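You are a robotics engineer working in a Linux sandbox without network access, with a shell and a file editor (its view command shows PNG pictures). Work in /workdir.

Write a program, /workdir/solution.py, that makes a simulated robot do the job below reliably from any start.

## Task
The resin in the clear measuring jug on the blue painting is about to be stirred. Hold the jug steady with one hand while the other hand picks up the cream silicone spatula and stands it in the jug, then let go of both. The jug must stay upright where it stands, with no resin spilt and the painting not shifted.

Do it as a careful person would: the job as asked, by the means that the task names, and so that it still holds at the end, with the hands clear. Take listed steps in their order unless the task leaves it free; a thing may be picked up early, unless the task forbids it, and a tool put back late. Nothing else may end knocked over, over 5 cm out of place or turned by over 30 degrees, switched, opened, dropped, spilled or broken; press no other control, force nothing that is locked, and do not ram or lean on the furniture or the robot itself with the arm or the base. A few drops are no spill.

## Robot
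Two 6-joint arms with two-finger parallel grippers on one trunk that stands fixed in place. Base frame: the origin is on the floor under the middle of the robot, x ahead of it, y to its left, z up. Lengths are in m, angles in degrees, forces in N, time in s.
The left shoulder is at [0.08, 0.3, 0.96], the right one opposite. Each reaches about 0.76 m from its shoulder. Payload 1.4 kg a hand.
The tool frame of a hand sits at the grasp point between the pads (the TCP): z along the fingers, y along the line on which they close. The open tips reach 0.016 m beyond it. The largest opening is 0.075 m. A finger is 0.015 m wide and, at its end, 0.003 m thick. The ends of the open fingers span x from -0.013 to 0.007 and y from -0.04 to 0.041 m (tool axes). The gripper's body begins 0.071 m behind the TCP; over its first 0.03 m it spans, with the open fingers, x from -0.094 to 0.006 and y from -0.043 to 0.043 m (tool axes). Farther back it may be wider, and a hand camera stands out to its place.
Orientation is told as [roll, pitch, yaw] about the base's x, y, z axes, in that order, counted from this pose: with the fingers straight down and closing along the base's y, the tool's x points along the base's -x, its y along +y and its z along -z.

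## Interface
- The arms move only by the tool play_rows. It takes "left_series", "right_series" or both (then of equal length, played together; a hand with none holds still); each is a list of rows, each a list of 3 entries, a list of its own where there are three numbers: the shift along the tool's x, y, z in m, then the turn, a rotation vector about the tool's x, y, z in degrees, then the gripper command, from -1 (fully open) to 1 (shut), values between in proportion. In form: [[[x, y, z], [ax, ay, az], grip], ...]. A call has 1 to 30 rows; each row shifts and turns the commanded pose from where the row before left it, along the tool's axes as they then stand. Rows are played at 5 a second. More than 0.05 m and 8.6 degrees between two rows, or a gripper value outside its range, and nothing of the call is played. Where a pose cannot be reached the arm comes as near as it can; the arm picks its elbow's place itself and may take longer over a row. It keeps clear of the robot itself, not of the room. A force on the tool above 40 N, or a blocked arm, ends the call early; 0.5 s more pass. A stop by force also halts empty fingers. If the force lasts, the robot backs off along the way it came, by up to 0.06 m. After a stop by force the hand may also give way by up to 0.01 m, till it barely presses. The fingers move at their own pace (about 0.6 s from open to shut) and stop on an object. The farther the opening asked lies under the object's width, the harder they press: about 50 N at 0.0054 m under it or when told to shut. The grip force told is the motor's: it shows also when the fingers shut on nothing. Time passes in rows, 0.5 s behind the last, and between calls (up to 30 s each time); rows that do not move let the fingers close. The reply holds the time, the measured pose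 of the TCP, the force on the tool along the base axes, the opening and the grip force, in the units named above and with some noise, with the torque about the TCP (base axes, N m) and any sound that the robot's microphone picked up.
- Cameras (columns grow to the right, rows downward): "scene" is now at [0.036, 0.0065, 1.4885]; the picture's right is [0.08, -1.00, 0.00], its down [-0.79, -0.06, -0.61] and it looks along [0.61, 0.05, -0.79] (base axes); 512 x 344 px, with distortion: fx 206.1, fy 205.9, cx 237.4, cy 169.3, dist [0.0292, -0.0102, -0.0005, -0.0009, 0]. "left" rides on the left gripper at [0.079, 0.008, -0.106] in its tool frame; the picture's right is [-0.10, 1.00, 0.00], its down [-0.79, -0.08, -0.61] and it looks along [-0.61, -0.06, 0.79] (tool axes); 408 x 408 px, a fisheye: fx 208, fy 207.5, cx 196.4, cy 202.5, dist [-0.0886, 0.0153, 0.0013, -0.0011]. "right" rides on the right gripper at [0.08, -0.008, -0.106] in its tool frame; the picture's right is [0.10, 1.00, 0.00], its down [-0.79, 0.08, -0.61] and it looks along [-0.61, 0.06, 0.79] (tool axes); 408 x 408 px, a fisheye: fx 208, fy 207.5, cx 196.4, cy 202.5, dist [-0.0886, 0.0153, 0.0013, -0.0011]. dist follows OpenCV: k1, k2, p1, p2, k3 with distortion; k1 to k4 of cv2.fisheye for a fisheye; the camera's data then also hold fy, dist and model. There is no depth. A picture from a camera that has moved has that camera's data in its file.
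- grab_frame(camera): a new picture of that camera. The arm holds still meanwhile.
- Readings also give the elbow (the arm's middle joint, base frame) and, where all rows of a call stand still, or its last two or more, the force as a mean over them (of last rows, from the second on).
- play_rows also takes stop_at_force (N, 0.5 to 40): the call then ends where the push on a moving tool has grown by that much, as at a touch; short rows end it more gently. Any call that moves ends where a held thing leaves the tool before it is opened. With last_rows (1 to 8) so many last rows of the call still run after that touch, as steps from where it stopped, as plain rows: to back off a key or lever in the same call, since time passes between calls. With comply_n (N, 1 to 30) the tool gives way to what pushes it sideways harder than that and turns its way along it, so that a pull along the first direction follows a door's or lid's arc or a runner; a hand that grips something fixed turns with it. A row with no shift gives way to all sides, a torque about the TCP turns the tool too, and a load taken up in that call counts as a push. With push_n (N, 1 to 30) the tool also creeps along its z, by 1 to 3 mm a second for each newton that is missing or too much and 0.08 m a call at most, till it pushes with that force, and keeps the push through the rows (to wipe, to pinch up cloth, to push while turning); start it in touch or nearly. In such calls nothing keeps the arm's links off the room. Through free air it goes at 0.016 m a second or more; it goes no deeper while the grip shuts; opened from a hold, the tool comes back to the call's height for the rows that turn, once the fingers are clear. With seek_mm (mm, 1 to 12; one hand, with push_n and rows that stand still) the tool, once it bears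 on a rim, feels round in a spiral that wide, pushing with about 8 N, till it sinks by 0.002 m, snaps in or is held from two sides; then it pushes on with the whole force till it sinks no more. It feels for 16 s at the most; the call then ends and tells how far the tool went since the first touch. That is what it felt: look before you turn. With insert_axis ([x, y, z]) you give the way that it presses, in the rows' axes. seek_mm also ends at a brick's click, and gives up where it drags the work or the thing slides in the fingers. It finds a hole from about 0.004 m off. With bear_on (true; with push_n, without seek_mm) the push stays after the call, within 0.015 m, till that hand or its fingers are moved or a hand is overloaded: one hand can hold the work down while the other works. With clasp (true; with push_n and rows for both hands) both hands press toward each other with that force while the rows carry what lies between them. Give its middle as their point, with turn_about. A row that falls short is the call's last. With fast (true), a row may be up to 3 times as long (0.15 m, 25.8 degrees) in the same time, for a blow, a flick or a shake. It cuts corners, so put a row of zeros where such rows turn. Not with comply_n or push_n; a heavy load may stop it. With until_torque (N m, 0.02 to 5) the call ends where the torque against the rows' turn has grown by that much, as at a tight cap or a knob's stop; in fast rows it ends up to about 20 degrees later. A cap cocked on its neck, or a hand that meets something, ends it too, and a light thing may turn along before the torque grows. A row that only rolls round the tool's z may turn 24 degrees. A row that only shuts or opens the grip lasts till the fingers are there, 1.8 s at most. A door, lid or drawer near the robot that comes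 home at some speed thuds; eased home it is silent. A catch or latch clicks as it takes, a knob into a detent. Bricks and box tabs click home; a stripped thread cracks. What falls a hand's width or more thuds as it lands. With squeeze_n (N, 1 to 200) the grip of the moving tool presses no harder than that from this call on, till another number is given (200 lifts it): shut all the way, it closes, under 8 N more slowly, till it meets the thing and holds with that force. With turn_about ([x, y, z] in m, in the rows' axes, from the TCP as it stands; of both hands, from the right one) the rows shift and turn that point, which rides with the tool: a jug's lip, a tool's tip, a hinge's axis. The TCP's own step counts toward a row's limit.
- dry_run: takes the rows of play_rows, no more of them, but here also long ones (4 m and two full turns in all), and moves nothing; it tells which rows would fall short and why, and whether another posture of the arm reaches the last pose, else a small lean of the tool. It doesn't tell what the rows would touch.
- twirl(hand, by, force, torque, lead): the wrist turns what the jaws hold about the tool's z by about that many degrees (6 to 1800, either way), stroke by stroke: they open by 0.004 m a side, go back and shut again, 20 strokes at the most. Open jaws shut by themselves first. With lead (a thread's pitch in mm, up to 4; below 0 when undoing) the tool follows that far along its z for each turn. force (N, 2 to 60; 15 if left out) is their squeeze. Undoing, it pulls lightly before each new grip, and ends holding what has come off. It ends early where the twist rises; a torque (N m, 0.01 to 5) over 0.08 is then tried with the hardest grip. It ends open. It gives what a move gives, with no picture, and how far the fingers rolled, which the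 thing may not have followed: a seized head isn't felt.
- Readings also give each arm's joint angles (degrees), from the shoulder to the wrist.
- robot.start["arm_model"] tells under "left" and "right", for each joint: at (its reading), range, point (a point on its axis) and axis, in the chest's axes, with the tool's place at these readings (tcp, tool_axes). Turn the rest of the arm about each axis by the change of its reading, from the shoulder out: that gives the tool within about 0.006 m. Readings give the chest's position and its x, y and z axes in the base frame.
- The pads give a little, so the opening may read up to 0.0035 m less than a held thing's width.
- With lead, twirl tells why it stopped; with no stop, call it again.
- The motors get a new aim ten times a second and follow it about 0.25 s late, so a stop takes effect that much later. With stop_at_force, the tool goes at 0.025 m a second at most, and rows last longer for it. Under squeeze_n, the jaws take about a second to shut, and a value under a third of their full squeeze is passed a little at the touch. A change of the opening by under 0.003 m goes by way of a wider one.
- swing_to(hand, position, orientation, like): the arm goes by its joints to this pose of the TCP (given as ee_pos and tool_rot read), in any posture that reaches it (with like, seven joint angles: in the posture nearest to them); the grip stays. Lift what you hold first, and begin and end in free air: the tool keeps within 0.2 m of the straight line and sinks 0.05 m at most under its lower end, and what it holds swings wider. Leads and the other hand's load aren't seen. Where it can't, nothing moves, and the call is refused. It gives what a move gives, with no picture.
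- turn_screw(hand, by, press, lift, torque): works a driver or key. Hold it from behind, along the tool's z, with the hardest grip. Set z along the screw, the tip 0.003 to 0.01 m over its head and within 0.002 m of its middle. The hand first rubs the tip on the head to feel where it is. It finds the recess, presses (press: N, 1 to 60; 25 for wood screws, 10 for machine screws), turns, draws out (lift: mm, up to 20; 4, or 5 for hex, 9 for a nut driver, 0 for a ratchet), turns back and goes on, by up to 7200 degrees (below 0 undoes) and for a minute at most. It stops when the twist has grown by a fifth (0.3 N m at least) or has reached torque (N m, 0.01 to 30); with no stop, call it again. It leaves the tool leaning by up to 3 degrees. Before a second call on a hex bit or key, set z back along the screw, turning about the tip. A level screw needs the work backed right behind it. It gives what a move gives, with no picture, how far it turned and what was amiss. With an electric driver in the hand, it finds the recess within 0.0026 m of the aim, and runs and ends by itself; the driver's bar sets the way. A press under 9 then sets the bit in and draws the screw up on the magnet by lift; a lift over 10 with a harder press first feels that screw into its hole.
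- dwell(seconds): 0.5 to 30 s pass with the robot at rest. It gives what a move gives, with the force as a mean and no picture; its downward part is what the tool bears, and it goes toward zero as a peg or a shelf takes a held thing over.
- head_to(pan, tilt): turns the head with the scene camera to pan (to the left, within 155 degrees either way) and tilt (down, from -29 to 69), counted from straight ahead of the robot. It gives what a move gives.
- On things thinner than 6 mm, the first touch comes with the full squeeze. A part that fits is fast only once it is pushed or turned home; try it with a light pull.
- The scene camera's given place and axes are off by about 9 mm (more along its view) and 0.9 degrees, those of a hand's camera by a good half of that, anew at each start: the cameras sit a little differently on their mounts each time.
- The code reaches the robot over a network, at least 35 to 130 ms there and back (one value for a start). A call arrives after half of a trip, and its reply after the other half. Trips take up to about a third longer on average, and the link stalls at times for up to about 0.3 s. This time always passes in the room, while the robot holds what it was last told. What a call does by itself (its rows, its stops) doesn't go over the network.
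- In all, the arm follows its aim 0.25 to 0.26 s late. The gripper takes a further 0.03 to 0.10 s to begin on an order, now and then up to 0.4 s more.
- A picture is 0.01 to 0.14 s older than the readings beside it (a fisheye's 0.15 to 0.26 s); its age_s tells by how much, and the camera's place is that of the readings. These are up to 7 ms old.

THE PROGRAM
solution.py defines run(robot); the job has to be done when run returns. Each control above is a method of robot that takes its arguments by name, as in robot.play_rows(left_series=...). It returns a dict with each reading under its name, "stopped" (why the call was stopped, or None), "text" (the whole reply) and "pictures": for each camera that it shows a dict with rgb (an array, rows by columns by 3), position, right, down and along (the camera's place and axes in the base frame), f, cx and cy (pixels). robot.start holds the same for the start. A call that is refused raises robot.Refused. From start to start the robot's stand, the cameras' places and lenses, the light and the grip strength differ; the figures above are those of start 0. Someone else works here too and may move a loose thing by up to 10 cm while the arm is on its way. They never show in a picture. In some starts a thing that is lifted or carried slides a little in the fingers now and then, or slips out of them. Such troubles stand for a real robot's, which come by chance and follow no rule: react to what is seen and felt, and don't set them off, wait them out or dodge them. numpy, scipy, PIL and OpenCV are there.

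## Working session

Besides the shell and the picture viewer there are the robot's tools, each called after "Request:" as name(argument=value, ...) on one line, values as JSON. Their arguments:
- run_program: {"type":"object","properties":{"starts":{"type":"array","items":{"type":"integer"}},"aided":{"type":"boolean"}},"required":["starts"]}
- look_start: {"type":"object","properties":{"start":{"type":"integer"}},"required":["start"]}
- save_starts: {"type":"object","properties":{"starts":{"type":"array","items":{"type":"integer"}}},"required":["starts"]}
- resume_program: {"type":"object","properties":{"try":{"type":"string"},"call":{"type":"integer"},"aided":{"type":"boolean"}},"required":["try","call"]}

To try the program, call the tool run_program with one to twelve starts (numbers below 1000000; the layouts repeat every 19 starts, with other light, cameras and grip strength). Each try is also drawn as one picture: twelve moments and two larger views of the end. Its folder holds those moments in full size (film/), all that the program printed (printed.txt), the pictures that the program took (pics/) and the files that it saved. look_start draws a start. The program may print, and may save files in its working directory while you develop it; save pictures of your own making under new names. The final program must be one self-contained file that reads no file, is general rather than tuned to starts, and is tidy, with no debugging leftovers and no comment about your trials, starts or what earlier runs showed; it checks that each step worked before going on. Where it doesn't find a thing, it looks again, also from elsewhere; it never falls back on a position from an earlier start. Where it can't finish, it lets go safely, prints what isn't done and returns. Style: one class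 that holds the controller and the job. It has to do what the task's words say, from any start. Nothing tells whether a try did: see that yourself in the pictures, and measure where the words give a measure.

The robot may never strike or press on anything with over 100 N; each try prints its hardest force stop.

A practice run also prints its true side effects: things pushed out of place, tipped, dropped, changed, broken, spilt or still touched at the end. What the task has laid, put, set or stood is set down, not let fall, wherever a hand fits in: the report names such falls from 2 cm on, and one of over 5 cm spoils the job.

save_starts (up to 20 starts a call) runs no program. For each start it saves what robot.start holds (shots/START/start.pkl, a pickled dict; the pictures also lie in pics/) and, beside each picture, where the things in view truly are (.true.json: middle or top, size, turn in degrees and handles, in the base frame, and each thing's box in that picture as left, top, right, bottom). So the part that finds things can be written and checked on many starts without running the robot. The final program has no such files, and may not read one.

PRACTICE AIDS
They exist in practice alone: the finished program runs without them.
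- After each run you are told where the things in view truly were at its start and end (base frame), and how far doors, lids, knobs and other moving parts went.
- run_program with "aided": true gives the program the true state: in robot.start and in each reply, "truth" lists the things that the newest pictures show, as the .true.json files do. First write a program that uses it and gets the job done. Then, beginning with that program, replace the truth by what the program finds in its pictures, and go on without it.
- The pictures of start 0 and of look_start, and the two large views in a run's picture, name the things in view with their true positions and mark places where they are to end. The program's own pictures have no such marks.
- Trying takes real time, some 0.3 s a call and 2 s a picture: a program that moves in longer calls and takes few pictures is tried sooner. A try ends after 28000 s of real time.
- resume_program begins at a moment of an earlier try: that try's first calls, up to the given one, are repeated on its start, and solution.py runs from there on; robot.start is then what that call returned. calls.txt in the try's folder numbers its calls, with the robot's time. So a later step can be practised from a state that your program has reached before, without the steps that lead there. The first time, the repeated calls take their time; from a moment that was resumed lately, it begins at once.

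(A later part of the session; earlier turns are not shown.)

View /workdir/dev/m1.png

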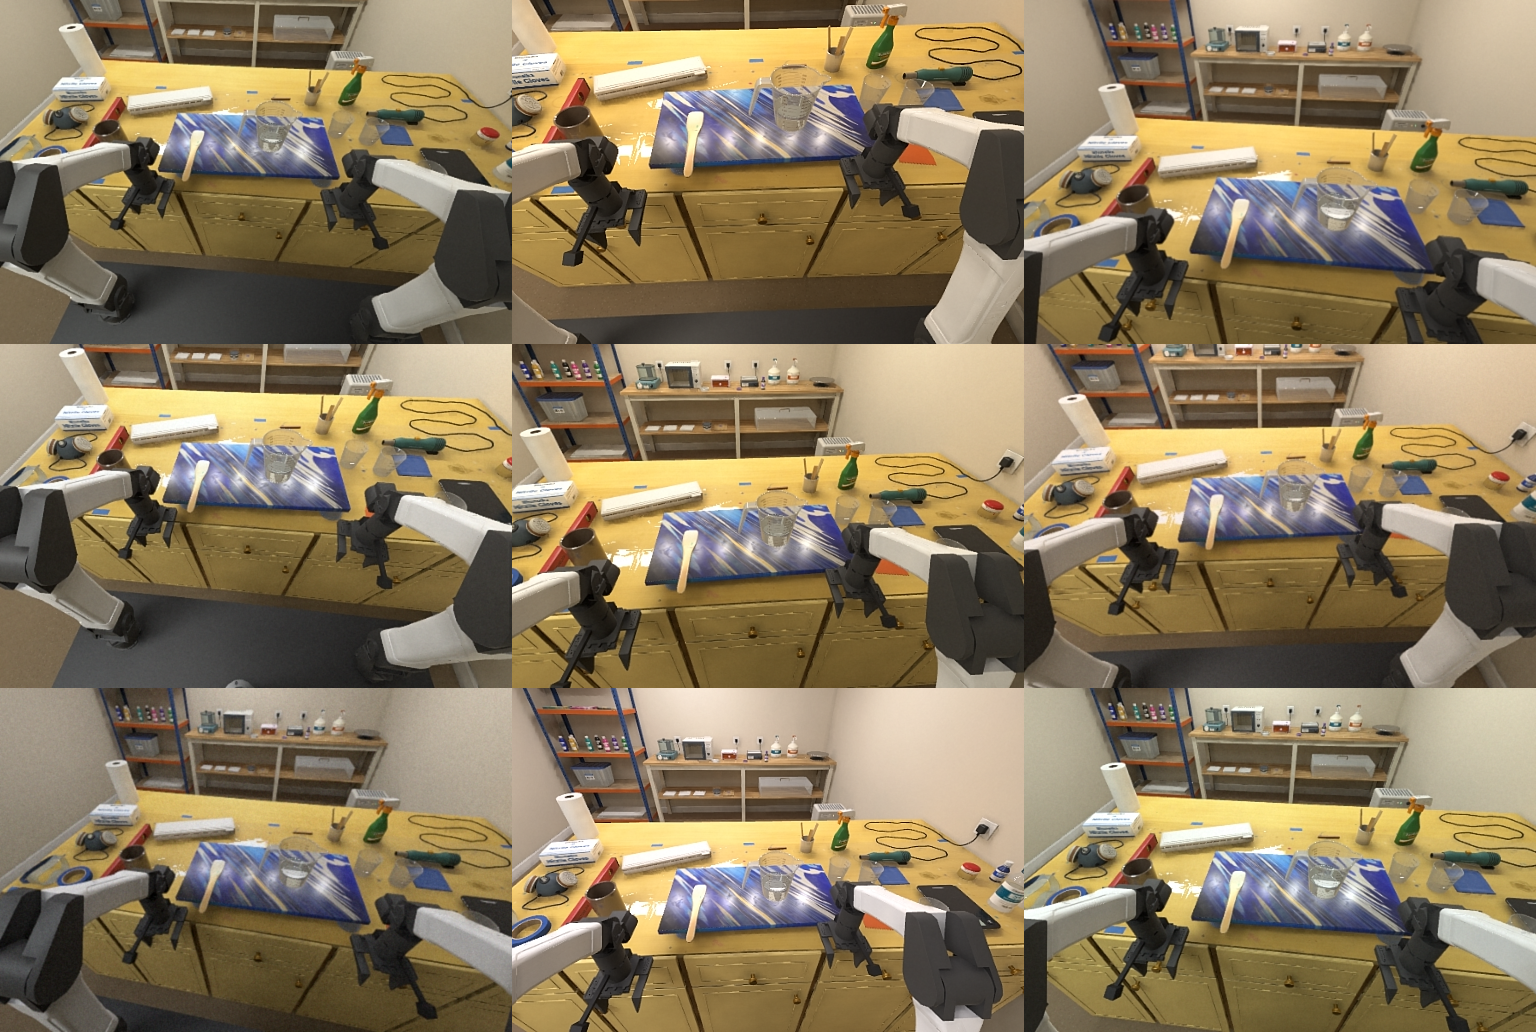

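View /workdir/dev/z1.png

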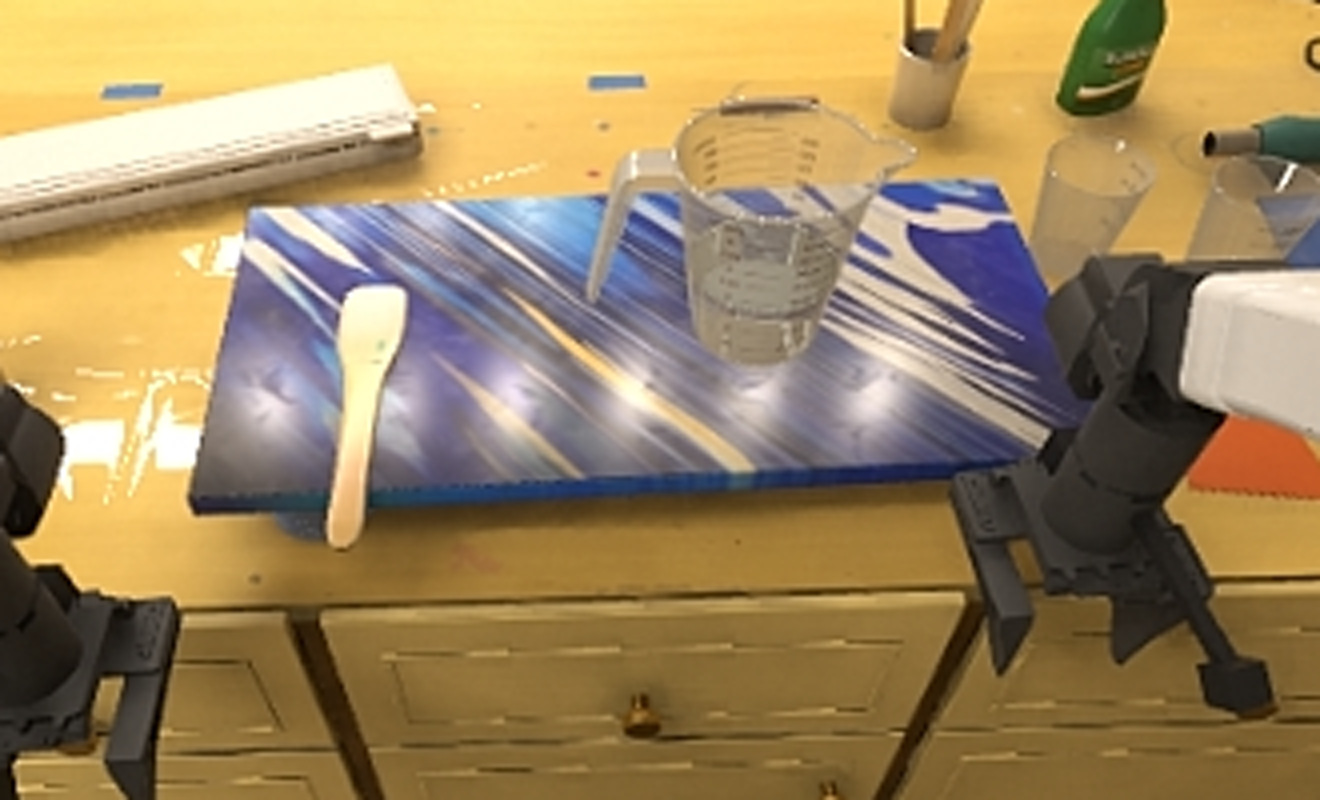

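```bash
cd /workdir; cat > dev/kin.py <<'EOF'
import numpy as np, pickle
from scipy.spatial.transform import Rotation as Ro
from scipy.optimize import least_squares
DOWN=np.diag([-1.,1.,-1.])
def rot(rpy): return Ro.from_euler('xyz',rpy,degrees=True).as_matrix()@DOWN
def rpy(R): return Ro.from_matrix(R@DOWN).as_euler('xyz',degrees=True)
def axes(z,y):
    z=np.array(z,float); z/=np.linalg.norm(z); y=np.array(y,float); y-=z*(y@z); y/=np.linalg.norm(y)
    return np.column_stack([np.cross(y,z),y,z])
class Arm:
    def __init__(s,start,side):
        m=start['arm_model'][side]; s.m=m
        s.at=np.array(m['at']); s.rng=np.array(m['range']); s.pt=np.array(m['point']); s.ax=np.array(m['axis'])
        s.tcp=np.array(m['tcp']); s.R=np.array(m['tool_axes']).T; s.c=np.array(start['chest position'])
        s.idx=[0,1,3,4,5,6]
    def fk(s,q,pts=False):
        R=np.eye(3); t=np.zeros(3); P=[]
        for i in s.idx:
            P.append(R@s.pt[i]+t+s.c)
            a=s.ax[i]/np.linalg.norm(s.ax[i])
            r=Ro.from_rotvec(a*np.radians(q[i]-s.at[i])).as_matrix()
            t=t+R@(s.pt[i]-r@s.pt[i]); R=R@r
        if pts: return np.array(P)
        return R@s.tcp+t+s.c, R@s.R
    def ik(s,p,R,q0=None):
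        q0=s.at.copy() if q0 is None else np.array(q0,float)
        def f(x):
            q=q0.copy(); q[s.idx]=x
            pp,RR=s.fk(q)
            return np.r_[(pp-p)*1000, np.degrees(Ro.from_matrix(RR@R.T).as_rotvec())*2]
        lo,hi=s.rng[s.idx,0],s.rng[s.idx,1]
        r=least_squares(f,np.clip(q0[s.idx],lo+.1,hi-.1),bounds=(lo,hi))
        q=q0.copy(); q[s.idx]=r.x
        return q, np.linalg.norm(r.fun[:3]), np.linalg.norm(r.fun[3:])/2
EOF
cat > dev/t1.py <<'EOF'
import sys; sys.path.insert(0,'dev')
from kin import *
np.set_printoptions(precision=3,suppress=True,linewidth=150)
st=pickle.load(open('shots/0/start.pkl','rb'))
L=Arm(st,'left'); Rr=Arm(st,'right')
print(rot(st['left_tool_rot']), L.R)
def show(A,name,p,R):
    q,e,a=A.ik(np.array(p),R); P=A.fk(q,True)
    print(name,p,'q',q[A.idx].round(0),'err %.1f %.1f'%(e,a),'elbow',P[2],'wrist',P[3])
for d in [0,15,30,45,60,90]:
    a=np.radians(d)
    for p in ([0.42,0.15,0.942],[0.42,0.2,0.942],[0.47,0.15,0.942]):
        show(L,'pick dip %d'%d,p,axes([np.cos(a),0,-np.sin(a)],[0,1,0]))
for d in [60,75,90,105,120]:
    a=np.radians(d)
    for p in ([0.59,-0.1,1.17],[0.59,-0.1,1.32],[0.64,-0.1,1.32]):
        show(L,'place dip %d'%d,p,axes([np.cos(a),0,-np.sin(a)],[0,1,0]))
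EOF
python3 dev/t1.py
```

```text
[[-1.     0.009  0.004]
 [ 0.009  1.     0.007]
 [-0.003  0.007 -1.   ]] [[-1.     0.009  0.004]
 [ 0.009  1.     0.006]
 [-0.004  0.006 -1.   ]]
pick dip 0 [0.42, 0.15, 0.942] q [ 38.  12. 159. -81. 128.  -0.] err 0.0 0.0 elbow [0.118 0.255 1.219] wrist [0.195 0.195 0.986]
pick dip 0 [0.42, 0.2, 0.942] q [ 27.   8. 165. -83. 117.  -0.] err 0.0 0.0 elbow [0.109 0.275 1.222] wrist [0.188 0.234 0.986]
pick dip 0 [0.47, 0.15, 0.942] q [ 32.  18. 150. -77. 122.  -0.] err 0.0 0.0 elbow [0.145 0.248 1.212] wrist [0.241 0.189 0.986]
pick dip 15 [0.42, 0.15, 0.942] q [ 35.  -3. 150. -39. 124.  10.] err 0.0 0.0 elbow [0.064 0.297 1.224] wrist [0.214 0.191 1.051]
pick dip 15 [0.42, 0.2, 0.942] q [ 25.  -9. 156. -40. 114.   7.] err 0.0 0.0 elbow [0.04  0.309 1.221] wrist [0.207 0.23  1.049]
pick dip 15 [0.47, 0.15, 0.942] q [ 30.   6. 141. -40. 119.   8.] err 0.0 0.0 elbow [0.101 0.276 1.223] wrist [0.26  0.185 1.049]
pick dip 30 [0.42, 0.15, 0.942] q [ 32.  -5. 137.  -7. 117.  17.] err 0.0 0.0 elbow [0.058 0.301 1.223] wrist [0.246 0.183 1.105]
pick dip 30 [0.42, 0.2, 0.942] q [ 23. -10. 142.  -9. 110.  12.] err 0.0 0.0 elbow [0.034 0.311 1.22 ] wrist [0.24  0.224 1.102]
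pick dip 30 [0.47, 0.15, 0.942] q [ 27.   5. 128.  -9. 114.  15.] err 0.0 0.0 elbow [0.096 0.281 1.223] wrist [0.293 0.179 1.104]
pick dip 45 [0.42, 0.15, 0.942] q [ 29.   1. 121.  17. 110.  21.] err 0.0 0.0 elbow [0.08  0.289 1.224] wrist [0.291 0.173 1.146]
pick dip 45 [0.42, 0.2, 0.942] q [ 20.  -4. 126.  15. 104.  14.] err 0.0 0.0 elbow [0.061 0.299 1.223] wrist [0.286 0.217 1.145]
pick dip 45 [0.47, 0.15, 0.942] q [ 25.  10. 111.  17. 107.  18.] err 0.0 0.0 elbow [0.12  0.272 1.22 ] wrist [0.338 0.171 1.145]
pick dip 60 [0.42, 0.15, 0.942] q [ 25.  10. 104.  38. 102.  22.] err 0.0 0.0 elbow [0.12  0.271 1.22 ] wrist [0.344 0.165 1.174]
pick dip 60 [0.42, 0.2, 0.942] q [ 18.   6. 109.  36.  99.  15.] err 0.0 0.0 elbow [0.105 0.285 1.223] wrist [0.341 0.211 1.173]
pick dip 60 [0.47, 0.15, 0.942] q [ 22.  20.  92.  40. 101.  20.] err 0.0 0.0 elbow [0.162 0.258 1.208] wrist [0.393 0.163 1.173]
pick dip 90 [0.42, 0.15, 0.942] q [20. 37. 64. 79. 90. 20.] err 0.0 0.0 elbow [0.228 0.238 1.171] wrist [0.464 0.15  1.182]
pick dip 90 [0.42, 0.2, 0.942] q [14. 33. 70. 76. 90. 14.] err 0.0 0.0 elbow [0.219 0.26  1.181] wrist [0.464 0.2   1.182]
pick dip 90 [0.47, 0.15, 0.942] q [18. 51. 39. 88. 90. 18.] err 1.1 1.4 elbow [0.275 0.229 1.125] wrist [0.508 0.152 1.182]
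place dip 60 [0.59, -0.1, 1.17] q [ 40.  52.  14.  47. 109.  26.] err 40.0 40.8 elbow [0.235 0.153 1.121] wrist [0.388 0.024 1.275]
place dip 60 [0.59, -0.1, 1.32] q [ 41.  45.  14.  34. 110.  20.] err 65.1 59.9 elbow [0.216 0.166 1.147] wrist [0.351 0.05  1.326]
place dip 60 [0.64, -0.1, 1.32] q [ 37.  49.  14.  26. 107.  18.] err 78.1 64.3 elbow [0.233 0.167 1.135] wrist [0.383 0.052 1.302]
place dip 75 [0.59, -0.1, 1.17] q [ 37.  52.  14.  51. 100.  33.] err 49.7 51.0 elbow [0.24  0.162 1.124] wrist [0.398 0.042 1.28 ]
place dip 75 [0.59, -0.1, 1.32] q [ 38.  44.  14.  39. 101.  31.] err 74.4 70.4 elbow [0.22  0.176 1.151] wrist [0.358 0.069 1.333]
place dip 75 [0.64, -0.1, 1.32] q [ 35.  48.  14.  31. 100.  29.] err 86.9 74.9 elbow [0.235 0.176 1.138] wrist [0.387 0.069 1.309]
place dip 90 [0.59, -0.1, 1.17] q [34. 52. 14. 54. 89. 43.] err 58.8 60.8 elbow [0.248 0.172 1.124] wrist [0.412 0.061 1.28 ]
place dip 90 [0.59, -0.1, 1.32] q [34. 44. 14. 43. 88. 47.] err 83.2 80.0 elbow [0.228 0.187 1.151] wrist [0.372 0.091 1.334]
place dip 90 [0.64, -0.1, 1.32] q [32. 47. 14. 35. 90. 44.] err 95.4 84.8 elbow [0.241 0.187 1.14 ] wrist [0.398 0.089 1.311]
place dip 105 [0.59, -0.1, 1.17] q [30. 53. 14. 56. 74. 56.] err 66.5 69.7 elbow [0.259 0.184 1.12 ] wrist [0.432 0.083 1.272]
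place dip 105 [0.59, -0.1, 1.32] q [28. 46. 14. 44. 68. 72.] err 89.9 88.1 elbow [0.244 0.201 1.145] wrist [0.402 0.115 1.321]
place dip 105 [0.64, -0.1, 1.32] q [27. 48. 14. 37. 73. 69.] err 102.9 93.3 elbow [0.253 0.2   1.135] wrist [0.421 0.113 1.302]
place dip 120 [0.59, -0.1, 1.17] q [26. 56. 14. 55. 54. 76.] err 70.3 77.2 elbow [0.276 0.195 1.106] wrist [0.465 0.104 1.246]
place dip 120 [0.59, -0.1, 1.32] q [ 23.  54.  14.  31.  33. 118.] err 92.4 91.8 elbow [0.274 0.208 1.116] wrist [0.461 0.128 1.265]
place dip 120 [0.64, -0.1, 1.32] q [ 22.  55.  14.  26.  41. 118.] err 108.4 97.6 elbow [0.28 0.21 1.11] wrist [0.472 0.131 1.253]
```

```bash
cd /workdir; cat > dev/base.py <<'EOF'
import sys; sys.path.insert(0,'/workdir/dev')
import numpy as np, pickle
from scipy.spatial.transform import Rotation as Ro
from kin import *
np.set_printoptions(precision=4,suppress=True,linewidth=150)
class B:
    def __init__(s,robot):
        s.r=robot; s.st=robot.start; s.grip={'left':-1,'right':-1}; s.log=[]
        s.arm={h:Arm(robot.start,h) for h in ('left','right')}
        s.cmd={h:s.pose(h) for h in ('left','right')}
    def pose(s,h): return np.array(s.st[h+'_ee_pos']), rot(s.st[h+'_tool_rot'])
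    def q(s,h): return np.array(s.st[h+'_joint angles'])
    def rows(s,h,poses):
        p,R=s.cmd[h]; out=[]
        for p2,R2 in poses:
            out.append([(R.T@(p2-p)).tolist(), np.degrees(Ro.from_matrix(R.T@R2).as_rotvec()).tolist(), s.grip[h]])
            p,R=p2,R2
        s.cmd[h]=(p,R); return out
    def line(s,h,p2,R2,step=0.03,astep=7):
        p,R=s.cmd[h]; p2=np.array(p2,float); rv=Ro.from_matrix(R2@R.T).as_rotvec()
        n=max(1,int(np.ceil(max(np.linalg.norm(p2-p)/step,np.degrees(np.linalg.norm(rv))/astep))))
        return [(p+(p2-p)*k/n, Ro.from_rotvec(rv*k/n).as_matrix()@R) for k in range(1,n+1)]
    def go(s,h,p2,R2,step=0.03,astep=7,**kw):
        P=s.line(h,p2,R2,step,astep)
        for i in range(0,len(P),30):
            s.st=s.r.play_rows(**{h+'_series':s.rows(h,P[i:i+30])},**kw)
        p,R=s.pose(h)
        print(h,'go',np.array(p2),'err',(p-p2)*1000,np.degrees(Ro.from_matrix(R@R2.T).as_rotvec()).round(1),'q',s.q(h),'F',s.st[h+'_wrist_force'],'stop',s.st['stopped'],'t',s.st['time'],list(s.st['pictures']))
    def snap(s,cam):
        r=s.r.grab_frame(camera=cam)
        s.log.append((cam,r['pictures'][cam],{k:v for k,v in s.st.items() if k!='pictures'},r.get('truth')))
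        pickle.dump(s.log,open('log.pkl','wb'))
        return r
def dirv(az,dip):
    az,dip=np.radians([az,dip]); return np.array([np.cos(az)*np.cos(dip),np.sin(az)*np.cos(dip),-np.sin(dip)])
def aim(az,dip,roll=0):
    a=np.radians(az)
    return axes(dirv(az,dip),[-np.sin(a),np.cos(a),0])@Ro.from_euler('z',roll,degrees=True).as_matrix()
EOF
cat > solution.py <<'EOF'
import sys; sys.path.insert(0,'/workdir/dev')
from base import *
def run(robot):
    b=B(robot)
    for h in ('left','right'):
        p,R=b.cmd[h]
        b.go(h,p+[-0.02,0,0.17],R)
    print(b.st['text'])
    b.go('left',[0.33,0.33,1.12],aim(0,60))
    b.go('right',[0.33,-0.33,1.12],aim(0,60))
    b.st=robot.head_to(pan=0,tilt=45)
    print(b.st['text'], list(b.st['pictures']))
    r=b.snap('scene'); print(r['text'], r.keys())
    b.go('right',[0.42,-0.2,1.15],aim(30,40)); b.snap('right')
    b.go('right',[0.47,-0.16,1.12],aim(35,35)); b.snap('right')
    b.go('right',[0.47,-0.16,1.12],aim(35,35)); 
    b.go('right',[0.53,-0.14,1.15],aim(35,50)); b.snap('right'); b.snap('scene')
    b.go('right',[0.42,-0.10,1.07],aim(10,20)); b.snap('right'); b.snap('scene')
    b.go('right',[0.33,-0.33,1.12],aim(0,60))
    b.go('left',[0.42,0.2,1.08],aim(0,60)); b.snap('left')
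    b.go('left',[0.46,0.2,1.0],aim(0,70)); b.snap('left'); b.snap('scene')
    b.go('left',[0.40,0.2,1.0],aim(0,45)); b.snap('left')
    b.go('left',[0.45,0.06,1.12],aim(-40,30)); b.snap('left'); b.snap('scene')
EOF
```

```text
(no output)
```

Request:
run_program(starts=[0], aided=true)

```text
start 0: the program ran to its end; ended at 26 s after 28 calls; force stops 0; side effects: none; picture: runs/002_start0/film.png
truly, at the start (base frame, m): measuring jug middle [0.591, -0.059, 1.009], turned -89.0 degrees; silicone spatula middle [0.518, 0.2, 0.942], turned -90.0 degrees; jug top [0.591, -0.076, 0.942], turned -89.0 degrees; stand cup middle [0.499, -0.273, 0.89], turned -70.0 degrees; stand cup middle [0.502, 0.239, 0.89], turned -50.0 degrees; notched spreader middle [0.521, -0.446, 0.861], turned -98.0 degrees; stoneware spatula pot middle [0.58, 0.52, 0.923], turned -90.0 degrees; second drawer middle [0.59, 0.432, 0.72], slid to 0.0 (shut 0.0, open 0.36); mixing cup middle [0.5, -0.6, 0.906], turned -90.0 degrees; fourth drawer middle [0.588, -0.45, 0.719], slid to 0.0 (shut 0.0, open 0.36); pour painting middle [0.602, 0.004, 0.929], turned -88.0 degrees; third drawer middle [0.588, 0.012, 0.719], slid to 0.0 (shut 0.0, open 0.36)
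truly, at the end (base frame, m): measuring jug middle [0.591, -0.059, 1.009], turned -89.0 degrees; silicone spatula middle [0.518, 0.2, 0.942], turned -90.0 degrees; jug top [0.591, -0.076, 0.942], turned -89.0 degrees; pour painting middle [0.602, 0.004, 0.929], turned -88.0 degrees; stand cup middle [0.499, -0.273, 0.89], turned -70.0 degrees; stand cup middle [0.502, 0.239, 0.89], turned -50.0 degrees; notched spreader middle [0.521, -0.446, 0.861], turned -98.0 degrees; mixing cup middle [0.5, -0.6, 0.906], turned -90.0 degrees; third drawer middle [0.588, 0.012, 0.719], slid to 0.0 (shut 0.0, open 0.36)
truly, parts that move: second drawer slides from 0 (shut) to 360 (open) mm: 0 at the start, 0 to 0 on the way, 0 at the end; fourth drawer slides from 0 (shut) to 360 (open) mm: 0 at the start, 0 to 0 on the way, 0 at the end; third drawer slides from 0 (shut) to 360 (open) mm: 0 at the start, 0 to 0 on the way, 0 at the end
, -0.4, -3.7] stop None t 5.3 []
right go [ 0.33 -0.33  1.12] err [  1.5   0.6 -20.8] [-0.3  0.7 -0.2] q [ -7.1 -11.4   0.   88.9  73.4  86.8  -6.1] F [3.4, 1.2, 2.4] stop None t 6.9 []
time: 8.1
left_ee_pos: [0.3327, 0.331, 1.0971]
left_tool_rot: [-0.1, -29.1, 0.2]
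left_wrist_force: [0.1, -0.7, -1.3]
left_torque: [0.0, 0.04, 0.04]
left_grip_width: 0.0749
left_finger_force: 0.1
left_joint angles: [-7.7, -11.0, 0.0, 89.0, 73.2, 86.3, -6.5]
left_elbow: [0.0301, 0.2961, 1.2191]
right_ee_pos: [0.3322, -0.33, 1.0998]
right_tool_rot: [-0.3, -29.6, -0.2]
right_wrist_force: [2.9, 1.3, 2.3]
right_torque: [-0.02, 0.04, -0.03]
right_grip_width: 0.0749
right_finger_force: 0.0
right_joint angles: [-7.2, -11.5, 0.0, 88.9, 73.1, 86.8, -6.1]
right_elbow: [0.0281, -0.296, 1.2192]
chest position: [-0.0001, -0.0001, 0.9601]
chest axes: [[1.0, 0.0, 0.0], [0.0, 1.0, 0.0], [0.0, 0.0, 1.0]]
head pan, tilt: [-0.1, 45.1] []
taken dict_keys(['stopped', 'text', 'taken', 'truth', 'pictures'])
right go [ 0.42 -0.2   1.15] err [ -0.2  -2.4 -21.7] [-0.   0.6 -0.7] q [ 10.1  -6.2   0.   87.2  51.1  75.3 -12.6] F [-2.2, -1.4, -2.2] stop None t 10.1 []
right go [ 0.47 -0.16  1.12] err [  0.8  -5.1 -15.5] [-0.2  0.  -0.8] q [ 12.9   0.5   0.   90.2  36.3  72.7 -12.8] F [-1.9, -1.9, -1.2] stop None t 11.4 []
right go [ 0.47 -0.16  1.12] err [  0.8  -5.1 -15.6] [-0.2  0.  -0.8] q [ 12.9   0.5   0.   90.2  36.3  72.7 -12.8] F [-0.7, -0.7, 0.2] stop None t 12.4 []
right go [ 0.53 -0.14  1.15] err [ -6.3  -2.4 -18.9] [ 1.7 -2.1 -0.2] q [ 15.6  35.1   0.   28.5  75.4  76.9 -14.3] F [-6.0, -2.3, -4.5] stop None t 13.6 []
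right go [ 0.42 -0.1   1.07] err [ -1.2   2.1 -22.6] [ 0.5 -1.1  0. ] q [ 39.  -12.2   0.  127.1  -3.7 117.2  10.4] F [6.3, 3.2, 2.5] stop None t 15.7 []
right go [ 0.33 -0.33  1.12] err [ -2.6  -2.7 -30.9] [ 0.8 -1.5 -0.3] q [ -9.  -15.    0.   94.8  69.   84.8  -7. ] F [-0.9, 1.3, -3.8] stop None t 18.4 []
left go [0.42 0.2  1.08] err [ -0.3   2.6 -18.8] [-0.1  0.4 -0.3] q [17.   7.2  0.  80.3 64.  98.1 14.7] F [-5.1, 2.6, -3.9] stop None t 20.3 []
left go [0.46 0.2  1.  ] err [ -1.    3.3 -16.2] [ 0.  -0.2  0.1] q [14.2 21.9  0.  77.3 61.2 94.9 13.5] F [-7.1, 1.6, -2.9] stop None t 21.6 []
left go [0.4 0.2 1. ] err [  4.2   2.2 -21.5] [ 0.1  0.2 -0.2] q [ 20.8  -9.6   0.  122.1  24.5 104.5  14.9] F [5.0, -1.1, 2.3] stop None t 23.3 []
left go [0.45 0.06 1.12] err [  1.    2.  -18.3] [-0.4 -0.3  0.4] q [28.3  0.5  0.  95.2 24.2 80.2 -5.5] F [-2.9, 2.4, -2.6] stop None t 25.5 []
```

```bash
cd /workdir; ls runs/002_start0 runs/002_start0/*/; head -50 runs/002_start0/printed.txt; cat runs/002_start0/calls.txt | head -40
```

```text
runs/002_start0:
calls.txt
film
film.png
log.pkl
pics
printed.txt
solution.py

runs/002_start0/film/:
00_0s.png
01_5s.png
02_8s.png
03_8s.png
04_14s.png
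05_14s.png
06_16s.png
07_22s.png
08_22s.png
09_22s.png
10_26s.png
11_26s.png

runs/002_start0/pics/:
000_left.json
000_left.png
000_right.json
000_right.png
000_scene.json
000_scene.png
007_scene.json
007_scene.png
009_right.json
009_right.png
011_right.json
011_right.png
015_right.json
015_right.png
016_scene.json
016_scene.png
018_right.json
018_right.png
019_scene.json
019_scene.png
022_left.json
022_left.png
025_left.json
025_left.png
026_scene.json
026_scene.png
028_left.json
028_left.png
030_left.json
030_left.png
031_scene.json
031_scene.png
left go [0.2863 0.3001 1.0548] err [  3.2  -0.2 -22.3] [ 0.   0.5 -0.1] q [ 0.3  1.6  0.  91.1 87.6 90.4 -0.3] F [-1.4, -0.3, -2.3] stop None t 1.8 []
right go [ 0.2864 -0.3003  1.0546] err [  2.    0.  -23.2] [-0.   0.8  0.1] q [ 0.3  1.5  0.  91.4 87.6 90.5 -0.2] F [-0.2, 0.9, -1.8] stop None t 3.6 []
time: 3.6
left_ee_pos: [0.2896, 0.2999, 1.0326]
left_tool_rot: [0.4, 0.3, -0.6]
left_wrist_force: [-0.8, -0.2, -2.1]
left_torque: [0.03, -0.05, -0.01]
left_grip_width: 0.0749
left_finger_force: 0.2
left_joint angles: [0.3, 1.6, 0.0, 91.1, 87.6, 90.4, -0.3]
left_elbow: [0.087, 0.3001, 1.224]
right_ee_pos: [0.2884, -0.3003, 1.0314]
right_tool_rot: [-0.5, 0.6, 0.5]
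right_wrist_force: [-0.2, 0.9, -1.8]
right_torque: [-0.02, -0.04, 0.06]
right_grip_width: 0.0749
right_finger_force: 0.0
right_joint angles: [0.3, 1.5, 0.0, 91.4, 87.6, 90.5, -0.2]
right_elbow: [0.087, -0.2999, 1.224]
right hand out of reach, approached as far as the arm can: row 6 (row 6: joint 4 at its end (1 is at the shoulder); short by 0.018 m and 0.0 degrees)
right joints allow a turn about the tool's z of: [90.0, -90.0]
chest position: [-0.0001, -0.0001, 0.9601]
chest axes: [[1.0, 0.0, 0.0], [0.0, 1.0, 0.0], [0.0, 0.0, 1.0]]
head pan, tilt: [4.5, 52.6]
left go [0.33 0.33 1.12] err [  2.6   0.8 -23. ] [-0.1  1.   0.2] q [ -7.6 -11.    0.   89.   73.2  86.3  -6.5] F [-0.7, -0.4, -3.7] stop None t 5.3 []
right go [ 0.33 -0.33  1.12] err [  1.5   0.6 -20.8] [-0.3  0.7 -0.2] q [ -7.1 -11.4   0.   88.9  73.4  86.8  -6.1] F [3.4, 1.2, 2.4] stop None t 6.9 []
time: 8.1
left_ee_pos: [0.3327, 0.331, 1.0971]
left_tool_rot: [-0.1, -29.1, 0.2]
left_wrist_force: [0.1, -0.7, -1.3]
left_torque: [0.0, 0.04, 0.04]
left_grip_width: 0.0749
left_finger_force: 0.1
left_joint angles: [-7.7, -11.0, 0.0, 89.0, 73.2, 86.3, -6.5]
left_elbow: [0.0301, 0.2961, 1.2191]
right_ee_pos: [0.3322, -0.33, 1.0998]
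right_tool_rot: [-0.3, -29.6, -0.2]
right_wrist_force: [2.9, 1.3, 2.3]
right_torque: [-0.02, 0.04, -0.03]
right_grip_width: 0.0749
right_finger_force: 0.0
right_joint angles: [-7.2, -11.5, 0.0, 88.9, 73.1, 86.8, -6.1]
right_elbow: [0.0281, -0.296, 1.2192]
chest position: [-0.0001, -0.0001, 0.9601]
chest axes: [[1.0, 0.0, 0.0], [0.0, 1.0, 0.0], [0.0, 0.0, 1.0]]
head pan, tilt: [-0.1, 45.1] []
taken dict_keys(['stopped', 'text', 'taken', 'truth', 'pictures'])
right go [ 0.42 -0.2   1.15] err [ -0.2  -2.4 -21.7] [-0.   0.6 -0.7] q [ 10.1  -6.2   0.   87.2  51.1  75.3 -12.6] F [-2.2, -1.4, -2.2] stop None t 10.1 []
right go [ 0.47 -0.16  1.12] err [  0.8  -5.1 -15.5] [-0.2  0.  -0.8] q [ 12.9   0.5   0.   90.2  36.3  72.7 -12.8] F [-1.9, -1.9, -1.2] stop None t 11.4 []
right go [ 0.47 -0.16  1.12] err [  0.8  -5.1 -15.6] [-0.2  0.  -0.8] q [ 12.9   0.5   0.   90.2  36.3  72.7 -12.8] F [-0.7, -0.7, 0.2] stop None t 12.4 []
1 1.8 s play_rows
2 3.6 s play_rows
3 5.3 s play_rows
4 6.9 s play_rows
5 8.1 s head_to
6 8.2 s grab_frame
7 10.1 s play_rows
8 10.2 s grab_frame
9 11.4 s play_rows
10 11.6 s grab_frame
11 12.4 s play_rows
12 13.6 s play_rows
13 13.8 s grab_frame
14 13.9 s grab_frame
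15 15.7 s play_rows
16 15.8 s grab_frame
17 16.0 s grab_frame
18 18.4 s play_rows
19 20.3 s play_rows
20 20.4 s grab_frame
21 21.6 s play_rows
22 21.8 s grab_frame
23 21.9 s grab_frame
24 23.3 s play_rows
25 23.4 s grab_frame
26 25.5 s play_rows
27 25.6 s grab_frame
28 25.8 s grab_frame
```

View /workdir/runs/002_start0/film.png

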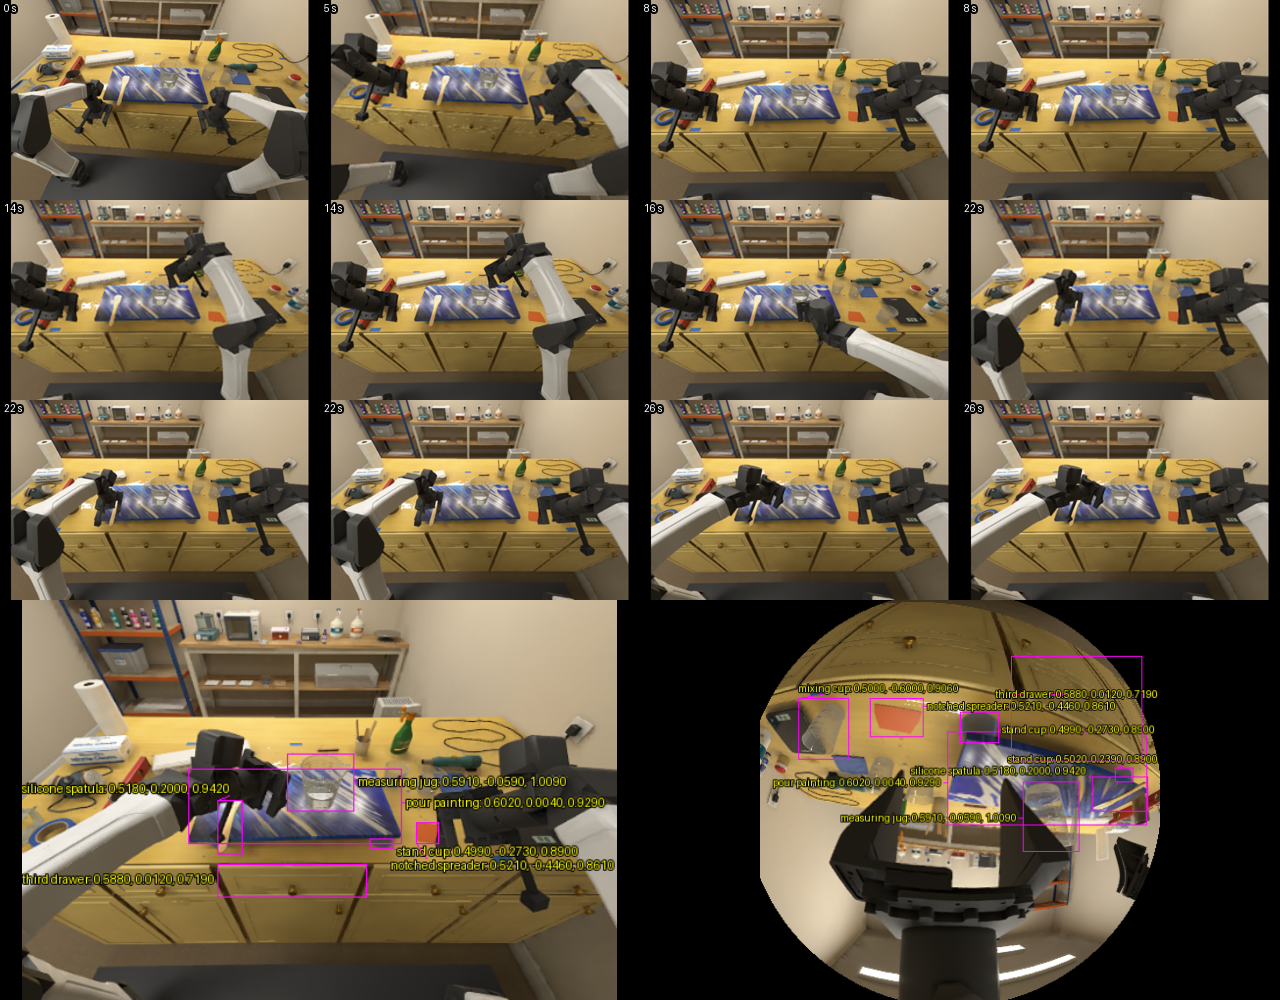

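```bash
cd /workdir; python3 -c "
import cv2, numpy as np
d='runs/002_start0/pics/'
def L(n): return cv2.resize(cv2.imread(d+n+'.png')[::-1,::-1],None,fx=1.8,fy=1.8,interpolation=cv2.INTER_CUBIC)
cv2.imwrite('dev/a.png',np.vstack([np.hstack([L('009_right'),L('011_right')]),np.hstack([L('015_right'),L('018_right')])]))
cv2.imwrite('dev/b.png',np.vstack([np.hstack([L('022_left'),L('025_left')]),np.hstack([L('028_left'),L('030_left')])]))
"
```

```text
(no output)
```

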